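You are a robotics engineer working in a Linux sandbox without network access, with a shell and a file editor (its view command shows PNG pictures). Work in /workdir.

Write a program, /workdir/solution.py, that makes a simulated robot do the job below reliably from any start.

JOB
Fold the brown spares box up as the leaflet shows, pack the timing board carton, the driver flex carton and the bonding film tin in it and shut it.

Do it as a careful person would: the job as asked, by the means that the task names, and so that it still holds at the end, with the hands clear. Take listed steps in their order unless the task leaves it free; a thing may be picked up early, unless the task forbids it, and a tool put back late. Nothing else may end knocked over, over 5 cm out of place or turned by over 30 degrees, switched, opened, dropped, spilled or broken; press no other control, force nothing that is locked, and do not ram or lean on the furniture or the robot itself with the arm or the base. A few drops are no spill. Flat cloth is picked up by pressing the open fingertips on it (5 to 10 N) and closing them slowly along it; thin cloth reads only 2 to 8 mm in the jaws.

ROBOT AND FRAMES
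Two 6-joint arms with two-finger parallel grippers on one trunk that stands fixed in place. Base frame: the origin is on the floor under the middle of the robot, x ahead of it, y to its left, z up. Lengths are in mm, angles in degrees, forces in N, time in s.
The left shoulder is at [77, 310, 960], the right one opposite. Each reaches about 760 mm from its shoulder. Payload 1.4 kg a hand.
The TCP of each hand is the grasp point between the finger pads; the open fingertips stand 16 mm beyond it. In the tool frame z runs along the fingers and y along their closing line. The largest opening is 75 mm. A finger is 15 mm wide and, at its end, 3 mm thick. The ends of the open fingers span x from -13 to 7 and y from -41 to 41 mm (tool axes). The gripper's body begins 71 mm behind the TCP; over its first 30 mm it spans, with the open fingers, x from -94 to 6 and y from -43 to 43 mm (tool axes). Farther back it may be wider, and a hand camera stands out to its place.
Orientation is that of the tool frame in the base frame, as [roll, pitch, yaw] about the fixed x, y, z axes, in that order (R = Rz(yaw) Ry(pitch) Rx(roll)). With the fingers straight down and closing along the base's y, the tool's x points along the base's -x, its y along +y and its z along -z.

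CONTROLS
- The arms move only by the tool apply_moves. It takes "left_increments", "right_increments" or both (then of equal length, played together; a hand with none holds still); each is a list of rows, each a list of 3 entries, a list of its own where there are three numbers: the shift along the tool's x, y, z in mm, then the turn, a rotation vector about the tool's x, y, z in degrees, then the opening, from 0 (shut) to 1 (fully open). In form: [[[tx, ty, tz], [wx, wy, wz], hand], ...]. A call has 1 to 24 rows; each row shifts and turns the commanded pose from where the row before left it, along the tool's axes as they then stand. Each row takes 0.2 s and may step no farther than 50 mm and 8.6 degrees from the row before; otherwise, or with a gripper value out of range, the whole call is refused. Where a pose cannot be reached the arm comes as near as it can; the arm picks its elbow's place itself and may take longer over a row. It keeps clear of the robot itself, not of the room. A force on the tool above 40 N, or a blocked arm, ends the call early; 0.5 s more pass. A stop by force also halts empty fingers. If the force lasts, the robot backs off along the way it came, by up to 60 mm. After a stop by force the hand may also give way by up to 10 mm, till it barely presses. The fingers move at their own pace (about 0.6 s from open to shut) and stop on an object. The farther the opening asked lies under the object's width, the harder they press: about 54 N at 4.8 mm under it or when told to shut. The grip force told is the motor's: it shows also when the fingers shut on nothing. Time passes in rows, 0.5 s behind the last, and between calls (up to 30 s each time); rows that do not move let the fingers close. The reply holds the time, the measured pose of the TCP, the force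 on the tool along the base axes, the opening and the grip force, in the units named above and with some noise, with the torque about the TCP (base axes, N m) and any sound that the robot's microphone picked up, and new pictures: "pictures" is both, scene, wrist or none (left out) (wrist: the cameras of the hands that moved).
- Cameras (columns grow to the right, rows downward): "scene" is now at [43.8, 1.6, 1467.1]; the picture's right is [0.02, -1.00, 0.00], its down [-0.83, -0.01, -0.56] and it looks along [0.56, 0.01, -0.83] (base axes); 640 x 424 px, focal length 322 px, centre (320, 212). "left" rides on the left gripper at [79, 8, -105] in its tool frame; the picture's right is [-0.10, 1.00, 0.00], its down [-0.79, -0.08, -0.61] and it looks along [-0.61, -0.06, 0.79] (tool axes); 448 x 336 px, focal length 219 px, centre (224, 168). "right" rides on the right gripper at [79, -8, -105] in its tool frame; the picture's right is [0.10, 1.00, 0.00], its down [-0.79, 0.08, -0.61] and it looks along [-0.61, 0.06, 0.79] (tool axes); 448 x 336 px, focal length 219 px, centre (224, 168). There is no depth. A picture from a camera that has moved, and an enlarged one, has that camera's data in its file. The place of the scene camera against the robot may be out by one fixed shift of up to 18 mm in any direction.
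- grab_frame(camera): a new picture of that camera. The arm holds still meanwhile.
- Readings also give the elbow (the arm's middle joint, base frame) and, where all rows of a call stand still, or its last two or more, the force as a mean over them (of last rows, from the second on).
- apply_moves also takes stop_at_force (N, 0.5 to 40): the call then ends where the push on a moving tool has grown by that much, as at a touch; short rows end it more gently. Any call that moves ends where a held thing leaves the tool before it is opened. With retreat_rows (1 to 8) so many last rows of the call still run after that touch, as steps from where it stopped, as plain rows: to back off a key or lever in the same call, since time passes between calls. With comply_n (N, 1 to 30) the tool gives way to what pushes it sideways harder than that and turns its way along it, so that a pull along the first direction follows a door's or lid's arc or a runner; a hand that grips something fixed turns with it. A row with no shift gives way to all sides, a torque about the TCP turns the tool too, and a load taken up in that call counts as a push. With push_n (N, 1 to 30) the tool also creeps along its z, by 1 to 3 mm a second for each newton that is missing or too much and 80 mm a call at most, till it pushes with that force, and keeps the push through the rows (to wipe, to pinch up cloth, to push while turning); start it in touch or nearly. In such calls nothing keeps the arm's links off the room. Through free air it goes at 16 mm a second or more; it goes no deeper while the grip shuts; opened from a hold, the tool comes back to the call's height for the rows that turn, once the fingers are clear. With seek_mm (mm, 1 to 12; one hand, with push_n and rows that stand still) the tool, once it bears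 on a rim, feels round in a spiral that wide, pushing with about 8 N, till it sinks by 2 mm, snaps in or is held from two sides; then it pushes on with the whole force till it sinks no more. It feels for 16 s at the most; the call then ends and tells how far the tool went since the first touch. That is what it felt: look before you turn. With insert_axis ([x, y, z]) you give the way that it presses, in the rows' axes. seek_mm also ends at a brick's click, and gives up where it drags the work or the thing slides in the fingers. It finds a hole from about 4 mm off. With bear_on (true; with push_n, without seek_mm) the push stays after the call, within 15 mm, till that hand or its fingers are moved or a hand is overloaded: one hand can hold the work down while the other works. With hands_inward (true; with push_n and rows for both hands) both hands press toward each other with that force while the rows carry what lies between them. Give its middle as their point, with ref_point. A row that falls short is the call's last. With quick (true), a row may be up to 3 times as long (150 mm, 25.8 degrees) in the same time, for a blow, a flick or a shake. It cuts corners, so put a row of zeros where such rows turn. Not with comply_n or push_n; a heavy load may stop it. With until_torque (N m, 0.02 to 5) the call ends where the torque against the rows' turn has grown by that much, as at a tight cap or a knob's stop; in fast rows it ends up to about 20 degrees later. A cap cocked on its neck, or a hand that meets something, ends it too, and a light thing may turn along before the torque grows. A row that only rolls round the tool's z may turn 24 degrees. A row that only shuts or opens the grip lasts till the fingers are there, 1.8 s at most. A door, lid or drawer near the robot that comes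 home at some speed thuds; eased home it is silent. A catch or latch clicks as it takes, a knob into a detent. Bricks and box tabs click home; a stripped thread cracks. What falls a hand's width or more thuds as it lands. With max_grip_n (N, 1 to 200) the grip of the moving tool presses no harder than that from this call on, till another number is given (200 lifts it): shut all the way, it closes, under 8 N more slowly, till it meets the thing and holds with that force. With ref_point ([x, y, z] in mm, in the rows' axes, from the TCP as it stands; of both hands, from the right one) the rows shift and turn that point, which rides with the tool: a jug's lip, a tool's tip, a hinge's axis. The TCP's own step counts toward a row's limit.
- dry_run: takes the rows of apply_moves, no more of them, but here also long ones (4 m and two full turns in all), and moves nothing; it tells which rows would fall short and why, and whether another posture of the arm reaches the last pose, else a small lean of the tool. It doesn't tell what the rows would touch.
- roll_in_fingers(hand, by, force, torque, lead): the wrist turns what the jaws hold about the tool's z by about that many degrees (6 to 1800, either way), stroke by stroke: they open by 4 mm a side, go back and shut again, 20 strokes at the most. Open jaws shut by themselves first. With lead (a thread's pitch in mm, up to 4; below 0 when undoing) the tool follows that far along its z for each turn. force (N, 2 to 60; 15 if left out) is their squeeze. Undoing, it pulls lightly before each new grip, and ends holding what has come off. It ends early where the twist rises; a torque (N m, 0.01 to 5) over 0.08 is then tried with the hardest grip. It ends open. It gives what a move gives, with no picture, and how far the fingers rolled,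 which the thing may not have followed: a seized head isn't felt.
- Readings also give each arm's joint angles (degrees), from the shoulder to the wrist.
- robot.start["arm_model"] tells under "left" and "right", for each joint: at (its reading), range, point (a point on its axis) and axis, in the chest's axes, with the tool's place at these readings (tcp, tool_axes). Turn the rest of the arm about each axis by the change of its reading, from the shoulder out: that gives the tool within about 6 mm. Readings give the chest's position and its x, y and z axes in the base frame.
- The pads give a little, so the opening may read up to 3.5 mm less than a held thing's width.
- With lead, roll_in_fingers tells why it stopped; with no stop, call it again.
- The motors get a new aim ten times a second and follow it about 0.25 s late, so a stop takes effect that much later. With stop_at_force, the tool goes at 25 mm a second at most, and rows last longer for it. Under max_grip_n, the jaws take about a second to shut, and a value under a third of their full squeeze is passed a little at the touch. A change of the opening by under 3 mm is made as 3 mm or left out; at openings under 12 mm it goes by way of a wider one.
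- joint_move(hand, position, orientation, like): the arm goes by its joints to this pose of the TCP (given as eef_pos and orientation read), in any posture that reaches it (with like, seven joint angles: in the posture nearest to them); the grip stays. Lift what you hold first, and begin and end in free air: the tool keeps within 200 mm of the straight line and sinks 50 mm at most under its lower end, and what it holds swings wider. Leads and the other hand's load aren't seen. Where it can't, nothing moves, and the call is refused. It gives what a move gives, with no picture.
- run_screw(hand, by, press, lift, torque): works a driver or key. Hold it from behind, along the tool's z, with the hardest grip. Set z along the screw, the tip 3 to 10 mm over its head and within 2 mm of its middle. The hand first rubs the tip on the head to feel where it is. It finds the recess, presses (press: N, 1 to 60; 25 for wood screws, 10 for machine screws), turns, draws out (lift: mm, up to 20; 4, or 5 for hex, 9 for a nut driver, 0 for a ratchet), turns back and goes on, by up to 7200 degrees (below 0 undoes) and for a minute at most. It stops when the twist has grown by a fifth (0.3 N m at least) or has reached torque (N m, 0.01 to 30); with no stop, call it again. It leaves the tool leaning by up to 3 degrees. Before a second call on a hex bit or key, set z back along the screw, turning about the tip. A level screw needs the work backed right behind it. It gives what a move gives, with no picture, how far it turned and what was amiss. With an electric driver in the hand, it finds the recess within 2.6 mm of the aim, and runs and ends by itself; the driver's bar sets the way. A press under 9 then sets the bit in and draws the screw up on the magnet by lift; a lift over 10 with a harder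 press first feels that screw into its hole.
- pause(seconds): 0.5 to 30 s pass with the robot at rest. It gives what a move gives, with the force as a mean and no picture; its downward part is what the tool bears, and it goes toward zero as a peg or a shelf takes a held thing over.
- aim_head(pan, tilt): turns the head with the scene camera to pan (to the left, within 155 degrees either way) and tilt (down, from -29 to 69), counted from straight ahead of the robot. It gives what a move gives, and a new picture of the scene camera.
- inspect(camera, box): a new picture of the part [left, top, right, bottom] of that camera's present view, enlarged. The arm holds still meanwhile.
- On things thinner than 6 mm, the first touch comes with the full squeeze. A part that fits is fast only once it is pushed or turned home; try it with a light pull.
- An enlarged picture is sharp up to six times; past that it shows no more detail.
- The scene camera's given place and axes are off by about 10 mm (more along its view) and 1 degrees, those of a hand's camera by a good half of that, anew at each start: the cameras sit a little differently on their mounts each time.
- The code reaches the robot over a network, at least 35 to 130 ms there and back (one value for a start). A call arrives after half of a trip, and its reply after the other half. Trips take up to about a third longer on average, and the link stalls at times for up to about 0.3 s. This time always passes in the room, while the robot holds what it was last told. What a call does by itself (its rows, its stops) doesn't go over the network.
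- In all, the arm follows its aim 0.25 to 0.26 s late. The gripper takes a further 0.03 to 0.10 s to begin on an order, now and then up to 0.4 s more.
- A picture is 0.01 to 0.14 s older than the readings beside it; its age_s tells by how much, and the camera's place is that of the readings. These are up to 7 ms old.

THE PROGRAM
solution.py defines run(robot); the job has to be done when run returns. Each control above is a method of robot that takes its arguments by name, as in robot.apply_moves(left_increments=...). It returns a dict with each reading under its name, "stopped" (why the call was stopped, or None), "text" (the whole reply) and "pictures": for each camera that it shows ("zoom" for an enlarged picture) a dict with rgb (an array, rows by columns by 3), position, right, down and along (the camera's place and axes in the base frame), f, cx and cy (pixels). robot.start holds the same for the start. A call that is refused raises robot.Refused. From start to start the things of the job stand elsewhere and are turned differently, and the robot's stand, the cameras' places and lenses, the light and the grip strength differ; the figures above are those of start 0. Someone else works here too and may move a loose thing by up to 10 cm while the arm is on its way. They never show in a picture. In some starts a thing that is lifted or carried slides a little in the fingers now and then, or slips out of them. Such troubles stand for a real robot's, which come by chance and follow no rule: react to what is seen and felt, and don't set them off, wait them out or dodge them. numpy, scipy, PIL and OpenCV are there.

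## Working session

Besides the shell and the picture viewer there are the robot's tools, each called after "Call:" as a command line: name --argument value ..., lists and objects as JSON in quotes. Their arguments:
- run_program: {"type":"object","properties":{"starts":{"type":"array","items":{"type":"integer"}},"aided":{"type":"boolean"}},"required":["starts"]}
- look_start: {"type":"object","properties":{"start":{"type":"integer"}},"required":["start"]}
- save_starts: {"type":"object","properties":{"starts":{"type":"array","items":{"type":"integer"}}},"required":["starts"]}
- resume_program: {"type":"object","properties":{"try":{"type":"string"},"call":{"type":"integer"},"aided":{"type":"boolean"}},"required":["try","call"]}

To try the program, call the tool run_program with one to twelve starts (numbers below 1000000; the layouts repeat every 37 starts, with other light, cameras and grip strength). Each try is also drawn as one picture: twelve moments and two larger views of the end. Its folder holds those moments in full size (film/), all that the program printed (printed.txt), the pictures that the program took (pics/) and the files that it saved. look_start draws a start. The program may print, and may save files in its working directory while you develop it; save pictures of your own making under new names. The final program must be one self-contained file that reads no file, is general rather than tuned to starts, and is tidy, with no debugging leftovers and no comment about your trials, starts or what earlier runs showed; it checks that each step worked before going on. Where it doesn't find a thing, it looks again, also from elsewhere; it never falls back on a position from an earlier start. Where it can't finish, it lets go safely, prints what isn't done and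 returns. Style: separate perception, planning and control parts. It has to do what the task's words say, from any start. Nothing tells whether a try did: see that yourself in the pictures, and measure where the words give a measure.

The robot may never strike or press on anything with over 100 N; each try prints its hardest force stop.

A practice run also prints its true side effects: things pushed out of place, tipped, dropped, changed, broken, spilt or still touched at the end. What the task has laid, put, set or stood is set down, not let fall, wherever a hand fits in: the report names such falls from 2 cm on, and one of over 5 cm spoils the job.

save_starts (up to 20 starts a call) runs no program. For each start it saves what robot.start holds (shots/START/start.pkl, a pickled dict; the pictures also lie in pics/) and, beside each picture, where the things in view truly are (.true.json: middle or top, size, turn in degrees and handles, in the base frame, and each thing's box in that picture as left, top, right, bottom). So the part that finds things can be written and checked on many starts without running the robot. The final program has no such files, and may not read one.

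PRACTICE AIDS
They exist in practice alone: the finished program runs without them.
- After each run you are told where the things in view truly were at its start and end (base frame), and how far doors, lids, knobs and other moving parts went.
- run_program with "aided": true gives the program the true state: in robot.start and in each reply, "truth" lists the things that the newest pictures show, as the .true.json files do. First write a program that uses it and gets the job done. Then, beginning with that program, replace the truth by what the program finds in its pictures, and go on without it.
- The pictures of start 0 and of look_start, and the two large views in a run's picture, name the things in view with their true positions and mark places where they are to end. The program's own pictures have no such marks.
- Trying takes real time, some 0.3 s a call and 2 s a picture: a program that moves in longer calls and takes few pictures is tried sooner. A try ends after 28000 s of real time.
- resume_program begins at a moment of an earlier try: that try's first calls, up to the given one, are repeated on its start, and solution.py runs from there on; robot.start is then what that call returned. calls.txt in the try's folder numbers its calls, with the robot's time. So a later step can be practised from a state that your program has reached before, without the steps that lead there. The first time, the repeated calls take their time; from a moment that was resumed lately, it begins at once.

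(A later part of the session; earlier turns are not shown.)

```bash
cd /workdir; cat src2/job.py
```

```text
from plan import *

# =============================================================================
# The job: moves that all its steps share
# =============================================================================

FRONT_WALL = 8.7    # its thickness once it is rolled


class Hands:
    def __init__(self, robot):
        self.rig = Rig(robot)
        self.arms = self.rig.arms
        self.bench = Bench(self.rig)
        self.holder = None      # the side whose hand holds a wall of the box
        self.grip = None        # that hand's pose in the box's frame

    def go(self, steps):
        """Takes hands through free air to their steps, given by side."""
        obstacles = self.bench.obstacles()
        self.rig.play({side: transit(self.arms[side], step, obstacles) for side, step in steps.items()})
        for side in steps:
            if length(self.arms[side].miss) > 18:
                self.rig.synchronise(side)

    def approach(self, steps):
        """As go, towards the box while it lies loose."""
        self.go(steps)
        if self.bench.box_has_moved():
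            raise Trouble('the box has been moved')

    def is_parked(self, side):
        return length((self.arms[side].aim - parking_pose(side, self.bench.table))[:3, 3]) < 40

    def park(self, *sides):
        away = [side for side in sides if not self.is_parked(side)]
        if away:
            self.go({side: Step(parking_pose(side, self.bench.table), point=TIP) for side in away})

    def look(self, *free):
        """Clears the view, finds the box and measures these creases."""
        self.park(*SIDES)
        self.bench.find_box(*free)

    def press_on(self, side, pose, push):
        self.rig.move(side, Step(drawn_back(pose, 6), 0, point=TIP), stride=15)
        self.rig.move(side, Step(raised(pose, -3)), Step(pose, push=push), stride=4)
        if self.arms[side].miss[2] > 7:
            raise Trouble(f'what the {HANDS[side]} hand presses on does not go down')

    def let_up(self, side, pose, distance=70):
        self.rig.move(side, Step(push=-8 * Z), Step(raised(pose, -2), push=NO_PUSH), Step(raised(pose, 4)),
                      Step(drawn_back(pose, distance)), stride=25)

    def take_wall(self, side, grip, thickness, force):
        pose = self.bench.box @ grip
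        self.approach({side: Step(raised(pose, 57), thickness + 30, point=TIP)})
        self.rig.move(side, Step(raised(pose, 42), thickness + 20))
        self.rig.settle(side, within=2.5)
        self.rig.move(side, Step(pose), stride=15)
        self.rig.grip(side, force, thickness, 'the wall')
        self.holder, self.grip = side, grip

    def leave_wall(self):
        side, self.holder = self.holder, None
        pose = self.bench.box @ self.grip
        self.rig.move(side, Step(pose, push=NO_PUSH, point=TIP), Step(opening=self.arms[side].width + 18),
                      Step(), Step(), Step(raised(pose, 58)))

    def follow_holder(self):
        self.bench.box = box_under(self.arms[self.holder].pose, self.grip, self.bench.table)

    def station(self, name):
        return station(name, self.bench.folds, self.bench.room, self.bench.table)

    def carry(self, goal, *free):
        """Slides the box to the goal by the wall that is held, and sees how it then lies in the hand."""
        bench, side = self.bench, self.holder
        way = sliding_way(bench.box, goal, bench.folds, bench.room)
        self.rig.move(side, *[Step(raised(box, 2) @ self.grip, push=NO_PUSH) for box in way], stride=14)
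        self.rig.settle(side)
        self.follow_holder()
        bench.find_box(*free, held=True)
        if not is_near(bench.box, box_under(self.arms[side].pose, self.grip, bench.table), 10, 4):
            self.holder = None
            raise Trouble('the box has slid in the fingers')
        self.grip = inverse(bench.box) @ box_under(self.arms[side].aim, self.grip, bench.table) @ self.grip

    def back_off(self):
        """Stops pushing, sets the box level, lets go and draws back."""
        for side in sorted(SIDES, key=lambda side: side == self.holder):
            arm = self.arms[side]
            with suppress(Trouble):
                if side == self.holder:
                    self.follow_holder()
                    self.leave_wall()
                elif not self.is_parked(side):
                    opening = min(arm.width + 14, FULL_OPENING)
                    self.rig.move(side, Step(push=NO_PUSH), Step(opening=opening), Step(), Step())
                    self.rig.move(side, Step(drawn_back(arm.aim, 60)), stride=15)


# =============================================================================
# The job: getting ready
# =============================================================================

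def find_blank(hands):
    hands.go({side: Step(parking_pose(side, hands.bench.table)) for side in SIDES})
    for side in SIDES:
        hands.rig.synchronise(side)
    hands.bench.find_blank()
    hands.look()


def calibrate(hands, side, least):
    """Learns an arm's errors from pictures of the flat blank that its hand takes in varied postures."""
    arm, box, sightings = hands.arms[side], hands.bench.box, []
    if arm.sightings >= 9:
        return
    for pose in survey_poses(arm, side, box):
        with suppress(Trouble):     # any posture that the arm gets to will do
            hands.go({side: Step(pose, FULL_OPENING)})
        camera, covariance, fitting = locate_camera(hands.rig.hand_view(side), box)
        if fitting > 90:
            sightings.append((arm.reading, arm.command, camera, covariance))
            if len(sightings) in (1, 3):
                arm.calibrate(sightings)
    hands.look()
    if len(sightings) < least or not is_near(box, hands.bench.box, 2, 0.7):
        raise Trouble('the blank was not seen often enough in one place')
    if arm.calibrate(sightings) > 1.5:
        raise Trouble('the pictures of the blank do not agree')
    arm.sightings = len(sightings)


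def draw_into_place(hands):
    """Slides the flat blank, stroke by stroke, to where its sides are folded."""
    bench = hands.bench
    for _ in range(9):
        if is_near(bench.box, hands.station('sides'), 10, 4):
            return
        make_way(hands)
        ways = [stroke_way(bench.box, hands.station('sides'), bench.room, share) for share in (1, 0.6, 0.3)]
        strokes = ((way, drag_stroke(hands.arms, way, bench.room)) for way in ways)
        way, stroke = next((each for each in strokes if each[1]), (None, None))
        if stroke is None:
            raise Trouble('the blank lies out of reach')
        drag(hands, stroke)
        bench.box = way[-1]
        hands.look()
    raise Trouble('the blank does not follow the fingers')


def drag(hands, stroke):
    hands.approach({side: Step(raised(poses[0], 25), 0, point=TIP) for side, poses in stroke.items()})
    hands.rig.move_both({side: [Step(raised(poses[0], -3))] for side, poses in stroke.items()}, stride=4)
    steps = {}
    for side, poses in stroke.items():
        steps[side] = [Step(poses[0], push=-7 * Z)]
        for first, last in zip(poses, poses[1:]):
            way = last[:3, 3] - first[:3, 3]
            steps[side].append(Step(last, push=7 * (0.45 * way / max(length(way), 1.0) - Z)))
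        steps[side] += [Step(push=-2 * Z), Step(raised(poses[-1], 20), push=NO_PUSH)]
    hands.rig.move_both(steps, stride=12)


# =============================================================================
# The job: folding the tray
# =============================================================================

def fold_side(hands, side):
    """Folds a side over while the other hand holds the base down."""
    rig, bench, name = hands.rig, hands.bench, ('side', side)
    if bench.folds[name] > 52:
        return
    jaws = Jaws(bench.box @ crease_frame(name), -side)
    outer, _, inner = jaws.fingers()
    hold = fingertip_on(bench.box, -side, 45, 0, CARD, 30)
    flat = bench.folds[name] < 15
    hands.approach({side: inner(-24, 20, -4, 75) if flat else outer(62, 12, -30, 60),
                    -side: Step(shift(55 * Z - 70 * jaws.outward) @ hold, 0)})
    if flat:
        prise_side(hands, side, jaws)
    rig.move_both({side: [outer(56, 8, -30, 52), outer(55, 4, -30, 42)],
                   -side: [Step(shift(55 * Z - 20 * jaws.outward) @ hold), Step(raised(hold, 12))]})
    hands.press_on(-side, hold, 3 * jaws.outward - 20 * Z)
    rig.move(side, outer(53, -1, -30, 42), outer(42, -1, -30, 42, (-6, 0)), stride=5)
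    rig.move(side, outer(36, 8, -30, 42, (-6, 1)), outer(23, 20, -8, 42, (-6, 0)), stride=5)
    rig.move(side, outer(0, 25, 3, 42, (-5, 0)), outer(-22, 20, -3, 42, (-7, -3)), stride=8)
    rig.move(side, outer(12, 30, -5, 42), outer(30, 60, -10, 42), stride=10)
    hands.let_up(-side, hold)
    bench.folds[name] = 68
    hands.look(name)
    if bench.folds[name] <= 52:
        raise Trouble('the side has not stayed up')


def prise_side(hands, side, jaws):
    """Lifts a side's edge off the table: one finger presses the base, the other bites on the edge, the hand rocks."""
    rig = hands.rig
    outer, _, inner = jaws.fingers()
    rig.move(side, inner(-24, 9, -4, 75))
    rig.settle(side, within=2)
    rig.move(side, inner(-24, 0, -4, 75), inner(-24, CARD, -4, 75, (0, -14)), stride=4)
    rig.move(side, inner(-24, CARD, -4, 69, (0, -14), 55), max_grip_n=6)
    width = hands.arms[side].width
    rig.move(side, inner(-24, CARD, -3, width, (-3, -21), width - 18), max_grip_n=14)
    rig.move(side, inner(-24, CARD, 24, width - 6, (-3, -21), width - 18), turn=6)
    rig.move(side, inner(-24, CARD, 22, 75, (0, -12)), inner(-24, CARD + 6, 10, 75), outer(57, 8, -30, 60), turn=6)


def set_sides(hands):
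    """Bends both sides far over and holds them there, so that they spring back no farther than upright."""
    rig, bench = hands.rig, hands.bench
    names = [('side', side) for side in SIDES]
    jaws = {side: Jaws(bench.box @ crease_frame(('side', side)), -side) for side in SIDES}

    def step(side, x, z, push=(0, 0)):
        return jaws[side].step(0, x, z, -15, 0, push)

    def places():
        return np.transpose([jaws[side].place(hands.arms[side].pose) for side in SIDES])

    def slopes():
        x, z = places()
        return np.degrees(np.arctan2(z - CARD / 2, x))

    hands.approach({side: step(side, 42, 60) for side in SIDES})
    rig.move_both({side: [step(side, 38, 29)] for side in SIDES})
    rig.settle(*SIDES, within=2)
    rig.move_both({side: [step(side, 22, 29, (-1, 0)), step(side, 4, 30, (-4, 0)), step(side, -19, 24, (-6.5, -3))]
                   for side in SIDES}, stride=8)
    first, forces, end = slopes(), np.full(2, 14.0), rig.clock + 18
    while rig.clock < end:
        if places()[0].min() < -42:
            raise Trouble('a finger has slipped over its side')
        rig.move_both({side: [step(side, -21, 21, (-6, -force)), Step(), Step(), Step()]
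                       for side, force in zip(SIDES, forces)})
        bent = slopes() - first
        forces = np.clip(forces + 1.5 * (bent < 9.8) - 4 * (bent > 11.2), 4, 22)
    rig.move_both({side: [step(side, -17, 25, (-4, -2)), step(side, 14, 32), step(side, 26, 65)]
                   for side in SIDES}, stride=10)
    bench.folds.update(with_walls(88, -13, -13))
    hands.look(*names)
    if min(bench.folds[name] for name in names) < 78:
        raise Trouble('the sides do not stand upright')


def fold_ears(hands, side):
    """Folds both ears of a side in, while the other hand holds the lid down."""
    bench = hands.bench
    goal = ear_station(hands.arms, bench.box, bench.folds, bench.room, side)
    if goal is not bench.box:
        make_way(hands, goal)
        hands.take_wall(LEFT, side_wall_grip(LEFT), CARD, 25)
        hands.carry(goal)
        hands.leave_wall()
    hold = lid_hold(bench.box, -side)
    hands.approach({-side: Step(drawn_back(hold, 65), 0)})
    hands.press_on(-side, hold, -12 * Z)
    for ear in ears_to_fold(bench.folds, side):
        fold_ear(hands, side, ear)
    hands.let_up(-side, hold)
    hands.look()


def fold_ear(hands, side, ear):
    rig, box, folds = hands.rig, hands.bench.box, hands.bench.folds
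    sweep = ear_sweep(hands.arms[side], box, ear, folds[ear])
    if sweep is None:
        raise Trouble('the ear lies out of reach')
    first, lean, most = sweep
    at, reach = partial(ear_pinch, box, ear), partial(ear_reach, box, ear, folds[ear], first, lean)
    hands.go({side: reach(back=35)})
    rig.move(side, reach(), stride=10)
    rig.move(side, at(first, 24, lean=lean, radius=33), at(first, 12, lean=lean), stride=8, max_grip_n=25)
    rig.grip(side, 25, CARD, 'the ear')
    folds[ear] = max(first, 20)
    rig.move(side, *[at(angle, push=1, lean=np.interp(angle, (first, 110), (lean, 15)))
                     for angle in np.linspace(first, most, 22)[1:]], turn=7.5)
    folds[ear] = 60
    rig.check_grip(side, CARD, 'the ear')
    rig.wait(12)
    rig.move(side, *[at(angle) for angle in np.linspace(most, 87, 11)[1:]], turn=7.5)
    rig.move(side, at(87, 18), Step(), at(87, 18, back=45), stride=12)
    folds[ear] = TRAY[ear]


def fold_front(hands):
    """Raises the front wall, rolls its inner half over the ears and presses the tabs into their slots."""
    bench = hands.bench
    if bench.folds['front'] > 80:
        return
    make_way(hands)
    hands.take_wall(LEFT, side_wall_grip(LEFT), CARD, 25)
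    hands.carry(hands.station('front'))
    curled = bench.folds['top'] + bench.folds['inner'] > 55
    if curled:
        catch_front(hands)
    else:
        raise_front(hands)
    bench.folds.update(front=52, top=40, inner=20)
    clicks = hands.rig.clicks
    roll_front(hands, 60 if curled else 76)
    hands.leave_wall()
    for inset in (3, 6, 0):
        if hands.rig.clicks == clicks:
            latch_front(hands, inset)
    hands.rig.move(RIGHT, Step(opening=30, push=NO_PUSH), Step(), Step(raised(hands.arms[RIGHT].aim, 55)))
    bench.folds.update(with_walls(90, 90, 87), front=90, top=90, inner=90)
    hands.look('front')
    if bench.folds['front'] <= 80:
        bench.folds.update(top=45, inner=45)
        raise Trouble('the front wall has sprung open')


def front_jaws(hands):
    return Jaws(hands.bench.box @ crease_frame('front', 20), -1, -15)


def side_wall_pressed(hands):
    """The left hand pressing the box on the table against the right hand's push."""
    return Step(hands.bench.box @ raised(hands.grip, -8), push=4 * front_jaws(hands).outward - 20 * Z)


def raise_front(hands):
    """The left hand lifts the box a little, so that the right fingers get under the front wall and push it up."""
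    rig, bench, box, grip, jaws = hands.rig, hands.bench, hands.bench.box, hands.grip, front_jaws(hands)
    middle, out = jaws.fingers()[1], jaws.outward
    hands.go({RIGHT: middle(115, 40, -22, 0)})
    if bench.folds['front'] < 20:
        lifted = box @ turn_about(279 * Y, X, -5.5) @ turn_about(-86.5 * X, Y, -6) @ raised(grip, -8)
        rig.move_both({LEFT: [Step(lifted)], RIGHT: [middle(111, 9, -22, 0)]}, stride=10)
< truncated lines 334-440 >
...x('back', held=True)
    if bench.folds['back'] < 38:
        raise Trouble('the back wall has not stayed up')


def fold_wing(hands, side):
    rig, folds = hands.rig, hands.bench.folds
    at = partial(wing_pinch, hands.bench.box, side)
    rest, first = max(folds['back'], 42), max(folds['wing', side], 0)
    come_to_lid(hands, at(rest, first, 44, back=85))
    rig.move(LEFT, at(rest, first, 44), stride=15)
    rig.grip(LEFT, 25, CARD, 'the wing')
    rig.move(LEFT, *[at(50, angle) for angle in np.linspace(first, 160, 23)[1:]], turn=7.5)
    rig.check_grip(LEFT, CARD, 'the wing')
    rig.wait(10)
    rig.move(LEFT, *[at(50, angle) for angle in np.linspace(160, 90, 11)[1:-1]], at(rest, 90), turn=7.5)
    rig.move(LEFT, at(rest, 90, 18), Step(), at(rest, 90, 18, back=85), stride=18)
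    folds['wing', side] = 90


def fold_flap(hands):
    """Lowers the lid while it bends the flap, to stay within the wrist's reach, and then raises it again."""
    rig, folds = hands.rig, hands.bench.folds
    at = partial(flap_pinch, hands.bench.box)
    rest, first = folds['back'], folds['flap']
    come_to_lid(hands, at(rest, first, 50, back=45))
    rig.move(LEFT, at(rest, first, 50), stride=15)
    rig.grip(LEFT, 25, CARD, 'the flap')
    rig.move(LEFT, *[at(max(rest - angle / 2, 12), angle) for angle in np.linspace(first, 108, 16)[1:]], turn=7.5)
    rig.check_grip(LEFT, CARD, 'the flap')
    rig.move(LEFT, *[at(*pair) for pair in np.linspace((12, 108), (55, 44), 9)[1:]], at(46, 48), at(38, 52))
    rig.move(LEFT, at(38, 52, 20), Step(), at(38, 52, 20, back=40), stride=12)
    folds.update(back=31, flap=52)


def come_to_lid(hands, step):
    if hands.is_parked(LEFT):
        hands.go({LEFT: step})
    else:
        hands.rig.move(LEFT, step, stride=25, turn=7.5)


# =============================================================================
# The job: the items
# =============================================================================

def find_item(hands, item):
    """Finds an item with the scene camera, or else from above with a hand's camera."""
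    bench = hands.bench
    if bench.find_item(item):
        return bench.items[item]
    for side in SIDES:
        for pose in lookout_poses(side, bench.table):
            hands.go({side: Step(pose, FULL_OPENING)})
            view = hands.rig.hand_view(side)
            if any(bench.spot_item(view, item, near) for near in bench.likely_places(view, item)):
                hands.park(side)
                return bench.items[item]
        hands.park(side)
    raise Trouble(f'the {item.name} is nowhere to be seen')


def make_way(hands, by_way_of=None):
    """Sets aside each item that lies where the box has yet to go."""
    bench = hands.bench
    footprint = Footprint(bench.box, bench.folds, bench.room, by_way_of)
    for item in ITEMS:
        glimpse = item_candidates(hands.rig.head, item, bench.table, bench.room.edge)[0]
        if item not in bench.items or length(glimpse - bench.items[item][:3, 3]) > 20:
            find_item(hands, item)
    for item in sorted(ITEMS, key=lambda each: -abs(bench.items[each][1, 3])):
        for attempt in range(5):
            if footprint.distance(apply(bench.items[item], item.points)).min() > 22:
                break
            if attempt == 4:
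                raise Trouble(f'the {item.name} is in the way')
            others = {other: pose for other, pose in bench.items.items() if other is not item}
            try:
                transfer(hands, item, free_places(item, bench.items[item], others, footprint, bench.room))
            except Trouble as trouble:
                print(f'While setting the {item.name} aside: {trouble}.')
                hands.back_off()
            hands.look()
            find_item(hands, item)


def pack(hands, item, allowances=(0, 0, 2)):
    """Puts an item into the box, and sets it right there as long as it is out of place by more than the allowance."""
    find_item(hands, item)
    for allowance in allowances:
        if hands.bench.is_packed(item, allowance):
            return
        transfer(hands, item, item.berths(hands.bench.box))
        hands.look()
        find_item(hands, item)
    if not hands.bench.is_packed(item, 4):
        raise Trouble(f'the {item.name} does not lie in its place')


def check_contents(hands):
    for item in ITEMS:
        pack(hands, item, (4, 4))


def transfer(hands, item, targets):
    """Takes an item from where it was seen to one of the target poses."""
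    bench = hands.bench
    grasp, target = choose_grasp(hands.arms, item, bench.items[item], targets, bench.box, bench.obstacles(but=item))
    place = pick(hands, grasp)
    try:
        set_down(hands, grasp, target)
    except Trouble:
        if hands.arms[grasp.side].width > grasp.width - 6:
            set_down(hands, grasp, place)
        raise


def pick(hands, grasp):
    """Looks at the item once more from just above it, and grips it. Returns its pose."""
    rig, bench, side, item = hands.rig, hands.bench, grasp.side, grasp.item
    place = bench.items[item]
    hands.go({side: grasp.step(place, 50, FULL_OPENING)})
    if not bench.spot_item(rig.hand_view(side), item, place[:3, 3]):
        raise Trouble(f'the {item.name} is no longer there')
    seen = bench.items[item]
    turn = 0 if item.round else wrap(yaw_of(seen) - yaw_of(place), item.symmetry)
    if apart(place, seen)[0] > 15 or abs(turn) > 15:
        raise Trouble(f'the {item.name} has been moved')
    place = level(*seen[:3, 3], yaw_of(place) + turn)
    rig.move(side, grasp.step(place, 22, grasp.width + grasp.PLAY), Step(), stride=15)
    rig.settle(side)
    rig.move(side, grasp.step(place, 0, grasp.width + grasp.PLAY), stride=8)
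    rig.settle(side, within=2)
    rig.grip(side, 18, grasp.width, f'the {item.name}')
    grasp.allow_for(place[:3, :3].T @ hands.arms[side].miss)
    return place


def set_down(hands, grasp, target):
    """Carries the item that is held to the target and lets go of it once it rests there."""
    rig, bench, side, item = hands.rig, hands.bench, grasp.side, grasp.item
    arm = hands.arms[side]
    now = box_under(arm.aim, grasp.pose, bench.table)
    way = carrying_way(item, now, target, bench.box, bench.obstacles(but=item))
    rig.move(side, *[grasp.step(pose) for pose in way], stride=14)
    rig.check_grip(side, grasp.width, f'the {item.name}')
    rig.move(side, grasp.step(target, 24), stride=12)
    rig.settle(side)
    rig.move(side, grasp.step(target, 6), stride=7)
    if arm.miss[2] < 6:
        rig.settle(side, within=2)
    rig.move(side, grasp.step(target, -2), stride=4)
    if arm.miss[2] > 9:
        raise Trouble(f'the {item.name} has met something')
    rig.move(side, Step(opening=grasp.width + grasp.PLAY - 2), Step(), Step())
    bench.items[item] = target
    rig.move(side, grasp.step(target, 58, grasp.width + grasp.PLAY - 2), stride=15)


# =============================================================================
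# The job: shutting the box
# =============================================================================

def shut_box(hands):
    bench = hands.bench
    if bench.folds['back'] + bench.folds['lid'] < 160:
        hands.take_wall(RIGHT, front_wall_grip(0), FRONT_WALL, 60)
        hands.carry(hands.station('shut'), 'back', 'lid', 'flap')
        straddle = partial(lid_straddle, lid_jaws(hands)[0])
        swing_lid_over(hands, straddle)
        if not any(tuck_flap(hands, straddle) for _ in range(3)):
            raise Trouble('the flap does not go in')
    else:
        hands.approach({RIGHT: lid_jaws(hands)[1].step(0, -12, 82, -8, 16)})
    press_lid(hands)
    bench.folds.update(SHUT)
    hands.look('back', 'lid')
    if bench.folds['back'] + bench.folds['lid'] < 171 or bench.card_astray() > 400:
        raise Trouble('the lid is not down')


def lid_jaws(hands):
    """The left jaws across the back wall and the right ones across the front wall."""
    return Jaws(hands.bench.box @ crease_frame('back'), 1, 12), Jaws(hands.bench.box @ crease_frame('front'), -1)


def swing_lid_over(hands, straddle):
    """The left fingers push the back wall upright and the lid over, till the flap hangs above the front wall."""
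    rig, folds = hands.rig, hands.bench.folds
    back, front = lid_jaws(hands)
    behind, stop = partial(lid_push, back), front.fingers()[0]
    slope, bend = folds['back'], max(folds['lid'], 0)
    rake, over = max(slope + bend - 22, 10), max(bend, 17)
    last_rake = max(20, over + 3)
    rig.move(LEFT, behind(slope, bend, 60, offset=(125, 130 - bend)), behind(slope, bend, rake + 10, offset=(125, 30)),
             behind(slope, bend, rake, offset=(90, 0)), stride=25, turn=7.5, max_grip_n=25)
    rig.move(LEFT, behind(slope, bend, rake, offset=11 * direction(slope + bend - 70)), stride=15)
    rig.move(LEFT, *[behind(angle, bend, each, 1.5) for angle, each in np.linspace((slope, rake), (90, last_rake), 7)],
             behind(90, (bend + over) / 2, last_rake, 4), behind(90, over, last_rake, 4), stride=12)
    widths = np.linspace(0, straddle(over, 4, 0).opening, 9)[1:]
    rig.move(LEFT, *[behind(90, over, last_rake - 2, 4, opening=width) for width in widths], straddle(over, 4, 0))
    hands.holder = None
    rig.move(RIGHT, stop(1.4, 12, 0, 22, (-3, 0)), Step(), stop(1.4, 36, 0, 26, (-3, 0)))
    rig.steer(RIGHT, stop(1.4, 36, -15, 36, (-3, 0)), stop(1.4, 36, -55, 36, (-4, 0)), axes=[Z], most=2.5)
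    lift = hands.arms[RIGHT].goal.push[2]
    rig.move_both({LEFT: [straddle(max(angle, over), 4, 0) for angle in (25, 35, 45, 50)],
                   RIGHT: [stop(1.4, 36, -55, 36, (-force, lift)) for force in (4, 3.5, 2.5, 2)]})
    rig.move(RIGHT, front.step(0, 35, 55, -55, 26))


def tuck_flap(hands, straddle):
    """The right hand leads the flap inside the front wall while the lid comes down. Tells whether it is in."""
    rig, bench, ajar = hands.rig, hands.bench, 62
    rig.move_both({LEFT: [straddle(ajar, 3.5, 0)], RIGHT: [shoehorn(lid_jaws(hands)[1], (45, 95), 0, -10)]})
    bench.folds.update(back=90, lid=ajar)
    bench.find_box('lid', 'flap', held=True)
    front, bend, rest = lid_jaws(hands)[1], bench.folds['lid'], min(bench.folds['flap'], 80)
    horn = partial(shoehorn, front)
    rig.move(RIGHT, horn(flap_edge(bend, rest) + (12, -9), 0, -10), stride=12)
    rig.settle(RIGHT, within=2)
    last = next(angle for angle in range(130) if flap_edge(bend, angle)[0] < -10)
    way = [(ajar, 3.5, flap_edge(bend, angle) + (3, -9), push, tilt)
           for angle, push, tilt in np.linspace((rest, 1, -10), (max(last, rest), 3.2, -28), 5)]
    extra = 0
    for angle, on_lid, place, push, tilt in way + [(64, 5, (-7, 58), 3, -28), (67, 6, (-7, 53), 3, -28)]:
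        rig.move_both({LEFT: [straddle(angle, on_lid, 0.55 * push)],
                       RIGHT: [horn(place, push + extra, tilt)]}, stride=6)
        extra = np.clip(extra + 0.15 * hands.arms[RIGHT].miss @ front.outward, -3, 3)
    rig.move_both({LEFT: [straddle(angle, on_lid, 3.3) for angle, on_lid in ((68, 7), (72, 8), (76, 11))],
                   RIGHT: [horn((-17, 52), 6), horn((-16, 44), 6, -24, 19), horn((-15, 37), 6, -20, 17)]}, stride=4)
    rig.move(LEFT, straddle(80, 16, 3.3), Step(), stride=5)
    if hands.arms[LEFT].miss[2] > 6 or hands.arms[RIGHT].miss[2] > 5 or front.place(hands.arms[RIGHT].pose)[0] > -3:
        rig.move_both({LEFT: [straddle(ajar, 2, 3), straddle(ajar, 2, 0)],
                       RIGHT: [horn((-15, 70), 4), horn((45, 95))]}, stride=8)
        return False
    rig.move_both({LEFT: [straddle(81, on_lid, push) for on_lid, push in ((10, 3), (10, 2), (6, 0), (2.5, 0))],
                   RIGHT: [horn((-15, 40), 3, -20, 17), horn((-12, 52), 2, -20, 17), horn((2, 78), 0, -20, 17),
                           front.step(0, -12, 82, -8, 16)]}, stride=8)
    bench.folds.update(SHUT)
    return True


def press_lid(hands):
    """Presses the lid's front edge down flush with the top of the front wall, and then that wall into its slots."""
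    back, front = lid_jaws(hands)
    middle = front.fingers()[1]
    hands.rig.move(RIGHT, middle(-12, 47, -8, 16, (0, -3)), middle(-12, 47, -8, 16, (0, -9)), stride=8)
    if not hands.is_parked(LEFT):
        loose = lid_straddle(back, 88, 0, 0)
        hands.rig.move(LEFT, loose, Step(drawn_back(loose.pose, 60)))
    hands.rig.move(RIGHT, middle(-12, 50, -8, 16), middle(-12, 70, -8, 16))
    hands.park(LEFT)
    seam = hands.bench.box @ tool_at(upright(-Y), np.array([0, -62, 48.0]))
    hands.rig.move(RIGHT, Step(raised(seam, 18), 0), turn=7.5)
    hands.rig.settle(RIGHT, within=2)
    hands.press_on(RIGHT, seam, -30 * Z)
    hands.let_up(RIGHT, seam, 50)


# =============================================================================
# The job as a whole
# =============================================================================

TRIES = 4


def job_steps():
    """Each step's name, what does it, and the creases that may stand at any angle if it goes wrong."""
    sides = [('side', side) for side in SIDES]
    steps = [('find the box', find_blank, None)]
    steps += [(f'calibrate the {HANDS[side]} arm', partial(calibrate, side=side, least=2), []) for side in SIDES]
    steps += [('find the free part of the table', lambda hands: hands.bench.take_bearings(), []),
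              ('draw the blank into place', draw_into_place, [])]
    steps += [(f'calibrate the {HANDS[side]} arm fully', partial(calibrate, side=side, least=7), []) for side in SIDES]
    steps += [(f'fold the {HANDS[side]} side up', partial(fold_side, side=side), [('side', side)]) for side in SIDES]
    steps += [('set the sides upright', set_sides, sides)]
    steps += [(f'fold the {HANDS[side]} ears in', partial(fold_ears, side=side), []) for side in (RIGHT, LEFT)]
    steps += [('roll the front wall', fold_front, ['front', 'inner']),
              ('fold the back wall and the lid', fold_lid, list(LID_FOLDED))]
    steps += [(f'pack the {item.name}', partial(pack, item=item), []) for item in ITEMS]
    return steps + [('check the contents', check_contents, []), ('shut the box', shut_box, ['back', 'lid', 'flap'])]


def attempt(hands, name, step, creases):
    """Tries a step, and after trouble looks and tries again. Tells whether it is done."""
    for earlier in range(TRIES):
        try:
            if earlier and creases is not None:
                hands.look(*creases)
            step(hands)
            return True
        except Trouble as trouble:
            print(f'While trying to {name}: {trouble}.')
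            hands.back_off()
    return False


def run(robot):
    hands = Hands(robot)
    steps = job_steps()
    while steps and attempt(hands, *steps[0]):
        steps.pop(0)
    with suppress(Trouble):
        hands.park(*SIDES)
    if steps:
        print('Not done: ' + ', '.join(name for name, *_ in steps) + '.')
    else:
        print('The box is folded, packed and shut.')
```

```bash
cd /workdir; sed -n 330,442p src2/job.py
```

```text
    hands.go({RIGHT: middle(115, 40, -22, 0)})
    if bench.folds['front'] < 20:
        lifted = box @ turn_about(279 * Y, X, -5.5) @ turn_about(-86.5 * X, Y, -6) @ raised(grip, -8)
        rig.move_both({LEFT: [Step(lifted)], RIGHT: [middle(111, 9, -22, 0)]}, stride=10)
        rig.settle(RIGHT, within=3)
        rig.move_both({LEFT: [Step(push=out), Step(push=5 * out)],
                       RIGHT: [middle(87, 8, -22, 0, (-1, 0)), middle(86, 8, -22, 0, (-6, 0))]}, stride=8)
    rig.move_both({LEFT: [Step(box @ raised(grip, -6), push=5 * out - 4 * Z), side_wall_pressed(hands)],
                   RIGHT: [middle(86, 9, -22, 0, (-6, 3)), middle(85, 12, -22, 0, (-6, 4))]}, stride=5)
    rig.move(RIGHT, middle(71, 36, -22, 0, (-5, 2)), middle(50, 64, -22, 0, (-3, 0)),
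             middle(22, 76, -30, 0, (-3, 0)), stride=7)
    hands.follow_holder()
    bench.folds.update(front=66, top=8, inner=8)
    bench.find_box('front', held=True)
    if bench.folds['front'] < 45:
        raise Trouble('the front wall has not come up')


def catch_front(hands):
    """Brings the right hand before a front wall that has been rolled once and has sprung open."""
    hands.go({RIGHT: front_jaws(hands).step(INNER, 45, 60, -42, 44)})
    hands.rig.move(LEFT, side_wall_pressed(hands))


def roll_front(hands, height):
    """One finger leads the wall's upper half over and down, while the other comes to stand behind the wall."""
    rig, arm, jaws = hands.rig, hands.arms[RIGHT], front_jaws(hands)
    outer, _, inner = jaws.fingers()
    x = jaws.place(arm.pose, INNER, arm.width)[0]
    rig.move(RIGHT, inner(x, height, -42, 44, (-2, 0)), turn=4, stride=8, max_grip_n=15)
    rig.steer(RIGHT, inner(-2, height, -42, 44, (-4, 0)), inner(-16, (height + 64) / 2, -42, 44, (-6, -3)),
              inner(-27, 61, -42, 44, (-5, -5)))
    rig.steer(RIGHT, outer(1.4, 33, -35, 41, (-6, -5)), outer(1.4, 35, -15, 37, (-5, -5)),
              outer(1.4, 30, 0, 34, (-4, -6)), outer(1.4, 19, 0, 31, (-3, -6)), axes=[Z], most=4)
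    rig.move(RIGHT, *[outer(1.4, 19, 0, width, (-3, -width / 5)) for width in (28, 25, 22, 18, 14)])
    rig.move(RIGHT, Step(opening=0), max_grip_n=25)
    rig.move(RIGHT, jaws.step(0, jaws.place(arm.pose)[0], 19, 0, 0, (0, -4)))
    rig.check_grip(RIGHT, FRONT_WALL, 'the rolled wall')


def latch_front(hands, inset):
    """The left fingers press on the rolled wall, while the right ones work its tabs to and fro till they click home."""
    rig, jaws, clicks = hands.rig, front_jaws(hands), hands.rig.clicks
    x, z = jaws.place(hands.arms[RIGHT].pose)
    top = fingertip_on(hands.bench.box, LEFT, 62, inset - 69 - x, CARD + 46, 22)
    rig.move(LEFT, Step(drawn_back(top, 25), 0), stride=15)
    rig.move(LEFT, Step(drawn_back(top, 8)))
    rig.settle(LEFT, within=2)
    down = top[:3, 2] - Z
    rig.move(LEFT, Step(raised(top, -2)), Step(push=13 * down), stride=3)
    for opening, squeeze, press in 2 * [(14, 12, 13), (14, 12, 2), (14, 12, 13), (0, 12, 8), (0, 35, 13)]:
        if rig.clicks == clicks:
            rig.move_both({LEFT: [Step(push=press * down), Step(), Step()],
                           RIGHT: [jaws.step(0, x, z, 0, 0, opening=opening), Step(), Step()]}, max_grip_n=squeeze)
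    hands.let_up(LEFT, top, 25)


# =============================================================================
# The job: folding the lid
# =============================================================================

WINGS = [('wing', RIGHT), ('wing', LEFT)]
LID_FOLDED = {'back': 21, 'flap': 32, **dict.fromkeys(WINGS, 65)}   # the least angles at which they have to rest


def fold_lid(hands):
    """The right hand holds the front wall; the left raises the back wall and folds the lid's wings and flap in."""
    bench = hands.bench
    make_way(hands)
    hands.take_wall(RIGHT, front_wall_grip(-30), FRONT_WALL, 60)
    if not lid_is_folded(bench.folds):
        hands.carry(lid_station(hands.arms, hands.station('lid'), hands.grip))
    wings = [wing for wing in WINGS if bench.folds[wing] < LID_FOLDED[wing]]
    if bench.folds['back'] < (38 if wings else LID_FOLDED['back']):
        raise_back(hands)
    for _, side in wings:
        fold_wing(hands, side)
    if bench.folds['flap'] < LID_FOLDED['flap']:
        fold_flap(hands)
    hands.park(LEFT)
    hands.carry(hands.station('front'))
    hands.leave_wall()
    hands.look(*LID_FOLDED)
    if not lid_is_folded(bench.folds):
        raise Trouble('the lid has sprung back too far')


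def lid_is_folded(folds):
    return all(folds[name] >= least for name, least in LID_FOLDED.items())


def raise_back(hands):
    """Tips the box so that the lid comes off the table, pinches the lid and bends the back wall upright."""
    rig, bench, box, grip = hands.rig, hands.bench, hands.bench.box, hands.grip
    rest = max(bench.folds['back'], 0)
    tip = max(27 - rest, 0)
    rig.move(RIGHT, *[Step(tipped(box, part * tip) @ raised(grip, 1)) for part in (1 / 3, 2 / 3, 1)])
    hands.go({LEFT: lid_pinch(tipped(box, tip), rest, opening=60, back=80)})
    rig.move(LEFT, lid_pinch(tipped(box, tip), rest, opening=60), stride=15)
    rig.grip(LEFT, 40, CARD, 'the lid')
    righting = (27, 0, 0), (24, 5, 2), (21, 10, 4), (18, 15, 5), (12, 24, 5), (6, 33, 5), (0, 42, 5)
    way = [(tipped(box, min(tip, angle)), max(rest, slope), lift) for angle, slope, lift in righting]
    way += [(box, slope, 5 + max(0, slope - 75) / 30) for slope in np.linspace(48, 90, 8)]
    rig.move_both({RIGHT: [counter_hold(pose, grip, slope, lift) for pose, slope, lift in way],
                   LEFT: [lid_pinch(pose, slope, -max(0, slope - 78) / 2, push=lift) for pose, slope, lift in way]})
    rig.wait(5)
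    rig.move(LEFT, *[lid_pinch(box, slope, push=(slope - 48) / 10) for slope in np.linspace(80, 48, 5)])
    rig.move_both({LEFT: [lid_pinch(box, 48, opening=30), Step(), lid_pinch(box, 48, opening=40, back=85)],
                   RIGHT: [Step(box @ grip, push=-6 * Z, point=TIP), Step(), Step()]})
    bench.folds.update(back=45, flap=min(bench.folds['flap'], 20))
    bench.find_box('back', held=True)
    if bench.folds['back'] < 38:
        raise Trouble('the back wall has not stayed up')
```

```bash
cd /workdir; grep -n "def drag_stroke" -B32 -A45 src2/plan.py; cat src2/bench.py
```

```text
127-            'shut': [(420, -60, 0)]}
128-DRAG_SPOTS = [(68, -149), (110, -98), (110, 92), (105, 168), (105, 208), (54, 264)]    # near corners of panels
129-
130-
131-def kept_from_leaflet(box, folds, room):
132-    return shift(X * min(0.0, room.short_of_leaflet(np.vstack(panel_corners(box, folds))).min() - 5)) @ box
133-
134-
135-def station(name, folds, room, table):
136-    """The box's pose in which the arms best reach what they have to, as far as the table allows."""
137-    for x, y, yaw in STATIONS[name]:
138-        box = kept_from_leaflet(level(max(x, room.edge + 150) if name == 'front' else x, y, table, yaw), folds, room)
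139-        if box[0, 3] > x - 12:
140-            break
141-    return box
142-
143-
144-def sliding_way(box, goal, folds, room):
145-    """The poses through which the box slides to the goal."""
146-    return [box] + [kept_from_leaflet(between(box, goal, part), folds, room) for part in np.linspace(0, 1, 9)[1:]]
147-
148-
149-def stroke_way(box, goal, room, share=1.0):
150-    """The poses of the flat blank in one stroke towards the goal."""
151-    middle = apply(box, BLANK_MIDDLE)
152-    offset = apply(goal, BLANK_MIDDLE) - middle
153-    offset *= 120 / max(length(offset), 120)
154-    turn = np.clip(wrap(yaw_of(goal) - yaw_of(box)), -50, 50)
155-    poses = [shift(offset * part) @ turn_about(middle, Z, turn * part) @ box for part in np.linspace(0, share, 7)]
156-    return [box] + [kept_from_leaflet(pose, FLAT, room) for pose in poses[1:]]
157-
158-
159:def drag_stroke(arms, boxes, room):
160-    """For each hand, the fingertip's poses that slide the blank through the box poses; None if there are none."""
161-    tracks = [np.array([apply(box, [side * x, y, CARD]) for box in boxes]) for x, y in DRAG_SPOTS for side in SIDES]
162-    choices = {LEFT: [], RIGHT: []}
163-    for (side, arm), track in product(arms.items(), tracks):
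164-        crossing = max(0.0, (side * track[:, 1]).max() - 40)     # into the other arm's half
165-        if track[:, 0].min() > max(room.edge + 20, 260) and crossing < 100:
166-            towards_foot = (arm.chain.points[0] - track.mean(0)) * [1, 1, 0]
167-            poses = [tool_at(leaning(towards_foot / length(towards_foot), 20), place) for place in track]
168-            margin = min(ease(arm, poses), ease(arm, [shift(-20 * X - 7 * Z) @ pose for pose in poses]))
169-            if margin > 3 and room.short_of_leaflet(track).min() > 80:
170-                choices[side].append((min(margin, 15) - crossing / 3, track, poses))
171-    best, stroke = 0, None
172-    for (left_merit, left_track, left_poses), (right_merit, right_track, right_poses) in product(*choices.values()):
173-        gap = (left_track - right_track)[:, 1].min()
174-        score = min(gap, 220) + 3 * min(left_merit, right_merit)
175-        if gap > 140 and score > best:
176-            best, stroke = score, {LEFT: left_poses, RIGHT: right_poses}
177-    return stroke
178-
179-
180-class Footprint:
181-    """The part of the table that the box sweeps over in the course of the job."""
182-
183-    CELL = 4.0
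184-    ORIGIN = np.array([0.0, -700.0])
185-
186-    def __init__(self, box, folds, room, by_way_of=None):
187-        table, boxes = box[2, 3], [box] if by_way_of is None else sliding_way(box, by_way_of, folds, room)
188-        sides, front = (station(name, FLAT, room, table) for name in ('sides', 'front'))
189-        lid, shut = (station(name, TRAY, room, table) for name in ('lid', 'shut'))
190-        if folds['side', LEFT] < 45:
191-            for _ in range(5):
192-                boxes += stroke_way(boxes[-1], sides, room)
193-        if folds['front'] < 80:
194-            boxes += sliding_way(boxes[-1], front, FLAT, room)
195-        sweep = [(each, folds) for each in boxes]
196-        for first, last in ((boxes[-1], lid), (lid, front), (front, shut)):
197-            sweep += [(each, TRAY) for each in sliding_way(first, last, TRAY, room)]
198-        shapes = [(corners[:, :2] - self.ORIGIN) / self.CELL for each in sweep for corners in panel_corners(*each)]
199-        self.distances = ndimage.distance_transform_edt(filled((350, 250), shapes) == 0) * self.CELL
200-
201-    def distance(self, points):
202-        return sample(self.distances, (points[..., :2] - self.ORIGIN) / self.CELL, 0.0)
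203-
204-
from ctl import *

# =============================================================================
# What is known of the things on the table
# =============================================================================

BENCH_HEIGHT = 740.0    # a first guess; the blank's size in the pictures corrects it
LID_STANDS = (30, 0), (58, 10), (70, 45), (88, 92)      # guesses for the back wall's and the lid's crease


class Bench:
    def __init__(self, rig):
        self.rig = rig
        self.box = level(400, 0, BENCH_HEIGHT, 0)
        self.folds = dict(FLAT)
        self.items = {}             # the pose of each item when it was last seen
        self.room = None
        self.last_card = None       # where the card's colour was when the box was last found

    @property
    def table(self):
        return self.box[2, 3]

    def obstacles(self, but=None):
        """Points on the edges of the box and of the items."""
        return np.vstack([panel_edges(self.box, self.folds)]
                         + [apply(pose, item.points) for item, pose in self.items.items() if item is not but])

    def find_blank(self):
        """Finds the flat blank and, from it, the table's plane. Turns the head if need be."""
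        for pan in (None, 0, 25, -25):
            if pan is not None:
                self.rig.turn_head(pan, 58)
            self.rig.head_error = np.eye(4)
            view = self.rig.scene_view()
            seen = search_box(view, self.box, FLAT, np.inf, 180)
            for each in (view, self.rig.close_view(apply(seen, RIM), 30)):
                camera, _, fitting = locate_camera(each, seen, (8, 5, 3, 2, 2))
                seen = each.pose @ inverse(camera) @ seen
            if fitting > 0.4 * len(RIM):
                self.box = level(*seen[:3, 3], yaw_of(seen))
                self.rig.head_error = self.box @ inverse(seen)
                return
        raise Trouble('the flat box is nowhere to be seen')

    def take_bearings(self):
        """Ties the frame to the arms' true feet, and finds the free part of the table."""
        feet = [apply(arm.mount, arm.chain.points[0]) - arm.chain.points[0] for arm in self.rig.arms.values()]
        correction = shift(-np.mean(feet, axis=0))
        self.rig.shift_world(correction)
        self.box = correction @ self.box
        self.room = Room(self.rig.head, self.table)
        self.rig.ignored = self.room.drawings

    def find_box(self, *free, held=False):
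        """Finds the box and measures the free creases. A box that is held is sought only close to the hand."""
        view = self.rig.scene_view()
        fits = [self.measure_box(view, self.folds, free, *((25, 12) if held else (160, 60)))]
        stands = [{'back': back, 'lid': lid} for back, lid in LID_STANDS if 'lid' in free]
        for stand in [] if held else stands + [{}]:
            if fits[-1][-1] < 0.55:
                guess = {**self.folds, **stand}
                fits.append(self.measure_box(view, guess, free, np.inf, 60 if stand else 180, pose_first=True))
        box, folds, share = max(fits, key=lambda fit: fit[-1])
        if share < 0.35:
            raise Trouble('the box does not look as it should')
        self.box, self.folds, self.last_card = box, folds, view.card

    def measure_box(self, view, folds, free, distance, turn, pose_first=False):
        """The box's pose and crease angles, from these as a guess, and the share of its outline that then fits."""
        box = search_box(view, self.box, folds, distance, turn) if pose_first else self.box
        for _ in range(2 if free else 1):
            folds = search_folds(view, box, folds, free)
            box = search_box(view, box, folds, distance, turn)
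        return locate_box(self.close_view(box, folds), box, folds, free)

    def close_view(self, box, folds):
        return self.rig.close_view(np.vstack(panel_corners(box, folds)), 35)

    def box_has_moved(self):
        """Whether card shows, near the box, where there was none, and the box then proves to lie elsewhere."""
        view = self.rig.scene_view()
        near = ndimage.distance_transform_edt(view.silhouette(self.box, self.folds) == 0)
        new = ndimage.distance_transform_edt(self.last_card == 0) > 2.5
        if (view.card * (new & (near > 2.5) & (near < 40))).sum() < 60:
            return False
        box, _, share = self.measure_box(view, self.folds, (), 130, 30)
        return share < 0.35 or not is_near(self.box, box, 5, 2)

    def card_astray(self):
        """The area of the card that shows just outside the outline that the box is thought to have."""
        view = self.close_view(self.box, self.folds)
        pixel = length(self.box[:3, 3] - view.pose[:3, 3]) / view.focal
        away = pixel * ndimage.distance_transform_edt(view.silhouette(self.box, self.folds) == 0)
        return pixel ** 2 * (view.card * (1 - view.hidden))[(away > 3) & (away < 30)].sum()

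    def resting_place(self, place):
        """The place, at the height of the table or of the box's floor, whichever lies there."""
        inside = (np.abs(apply(inverse(self.box), place)[:2]) < PANELS['base'].outline.max(0)).all()
        return np.r_[place[:2], self.table + CARD * inside]

    def likely_places(self, view, item):
        """Where the item was last, and the places that have its colour in this view."""
        last = [self.items[item][:3, 3]] if item in self.items else []
        return [self.resting_place(place) for place in last + item_candidates(view, item, self.table, self.room.edge)]

    def find_item(self, item):
        """Finds the item with the scene camera."""
        places = self.likely_places(self.rig.head, item)
        return any(self.spot_item(self.rig.close_view(near[None], 85), item, near) for near in places)

    def spot_item(self, view, item, near):
        pose = locate_item(view, item, near)
        if pose is not None:
            self.items[item] = pose
        return pose is not None

    def is_packed(self, item, allowance):
        """Whether the item was last seen in its place in the box, clear of where the flap and the wings come down."""
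        x, y, _ = apply(inverse(self.box) @ self.items[item], item.points).T
        offsets = [apart(self.items[item], berth) for berth in item.berths(self.box)]
        in_place = any(distance < 10 + allowance and (item.round or turn < 12) for distance, turn in offsets)
        return in_place and max(-53 - y.min(), np.abs(x).max() - 78) < allowance
```

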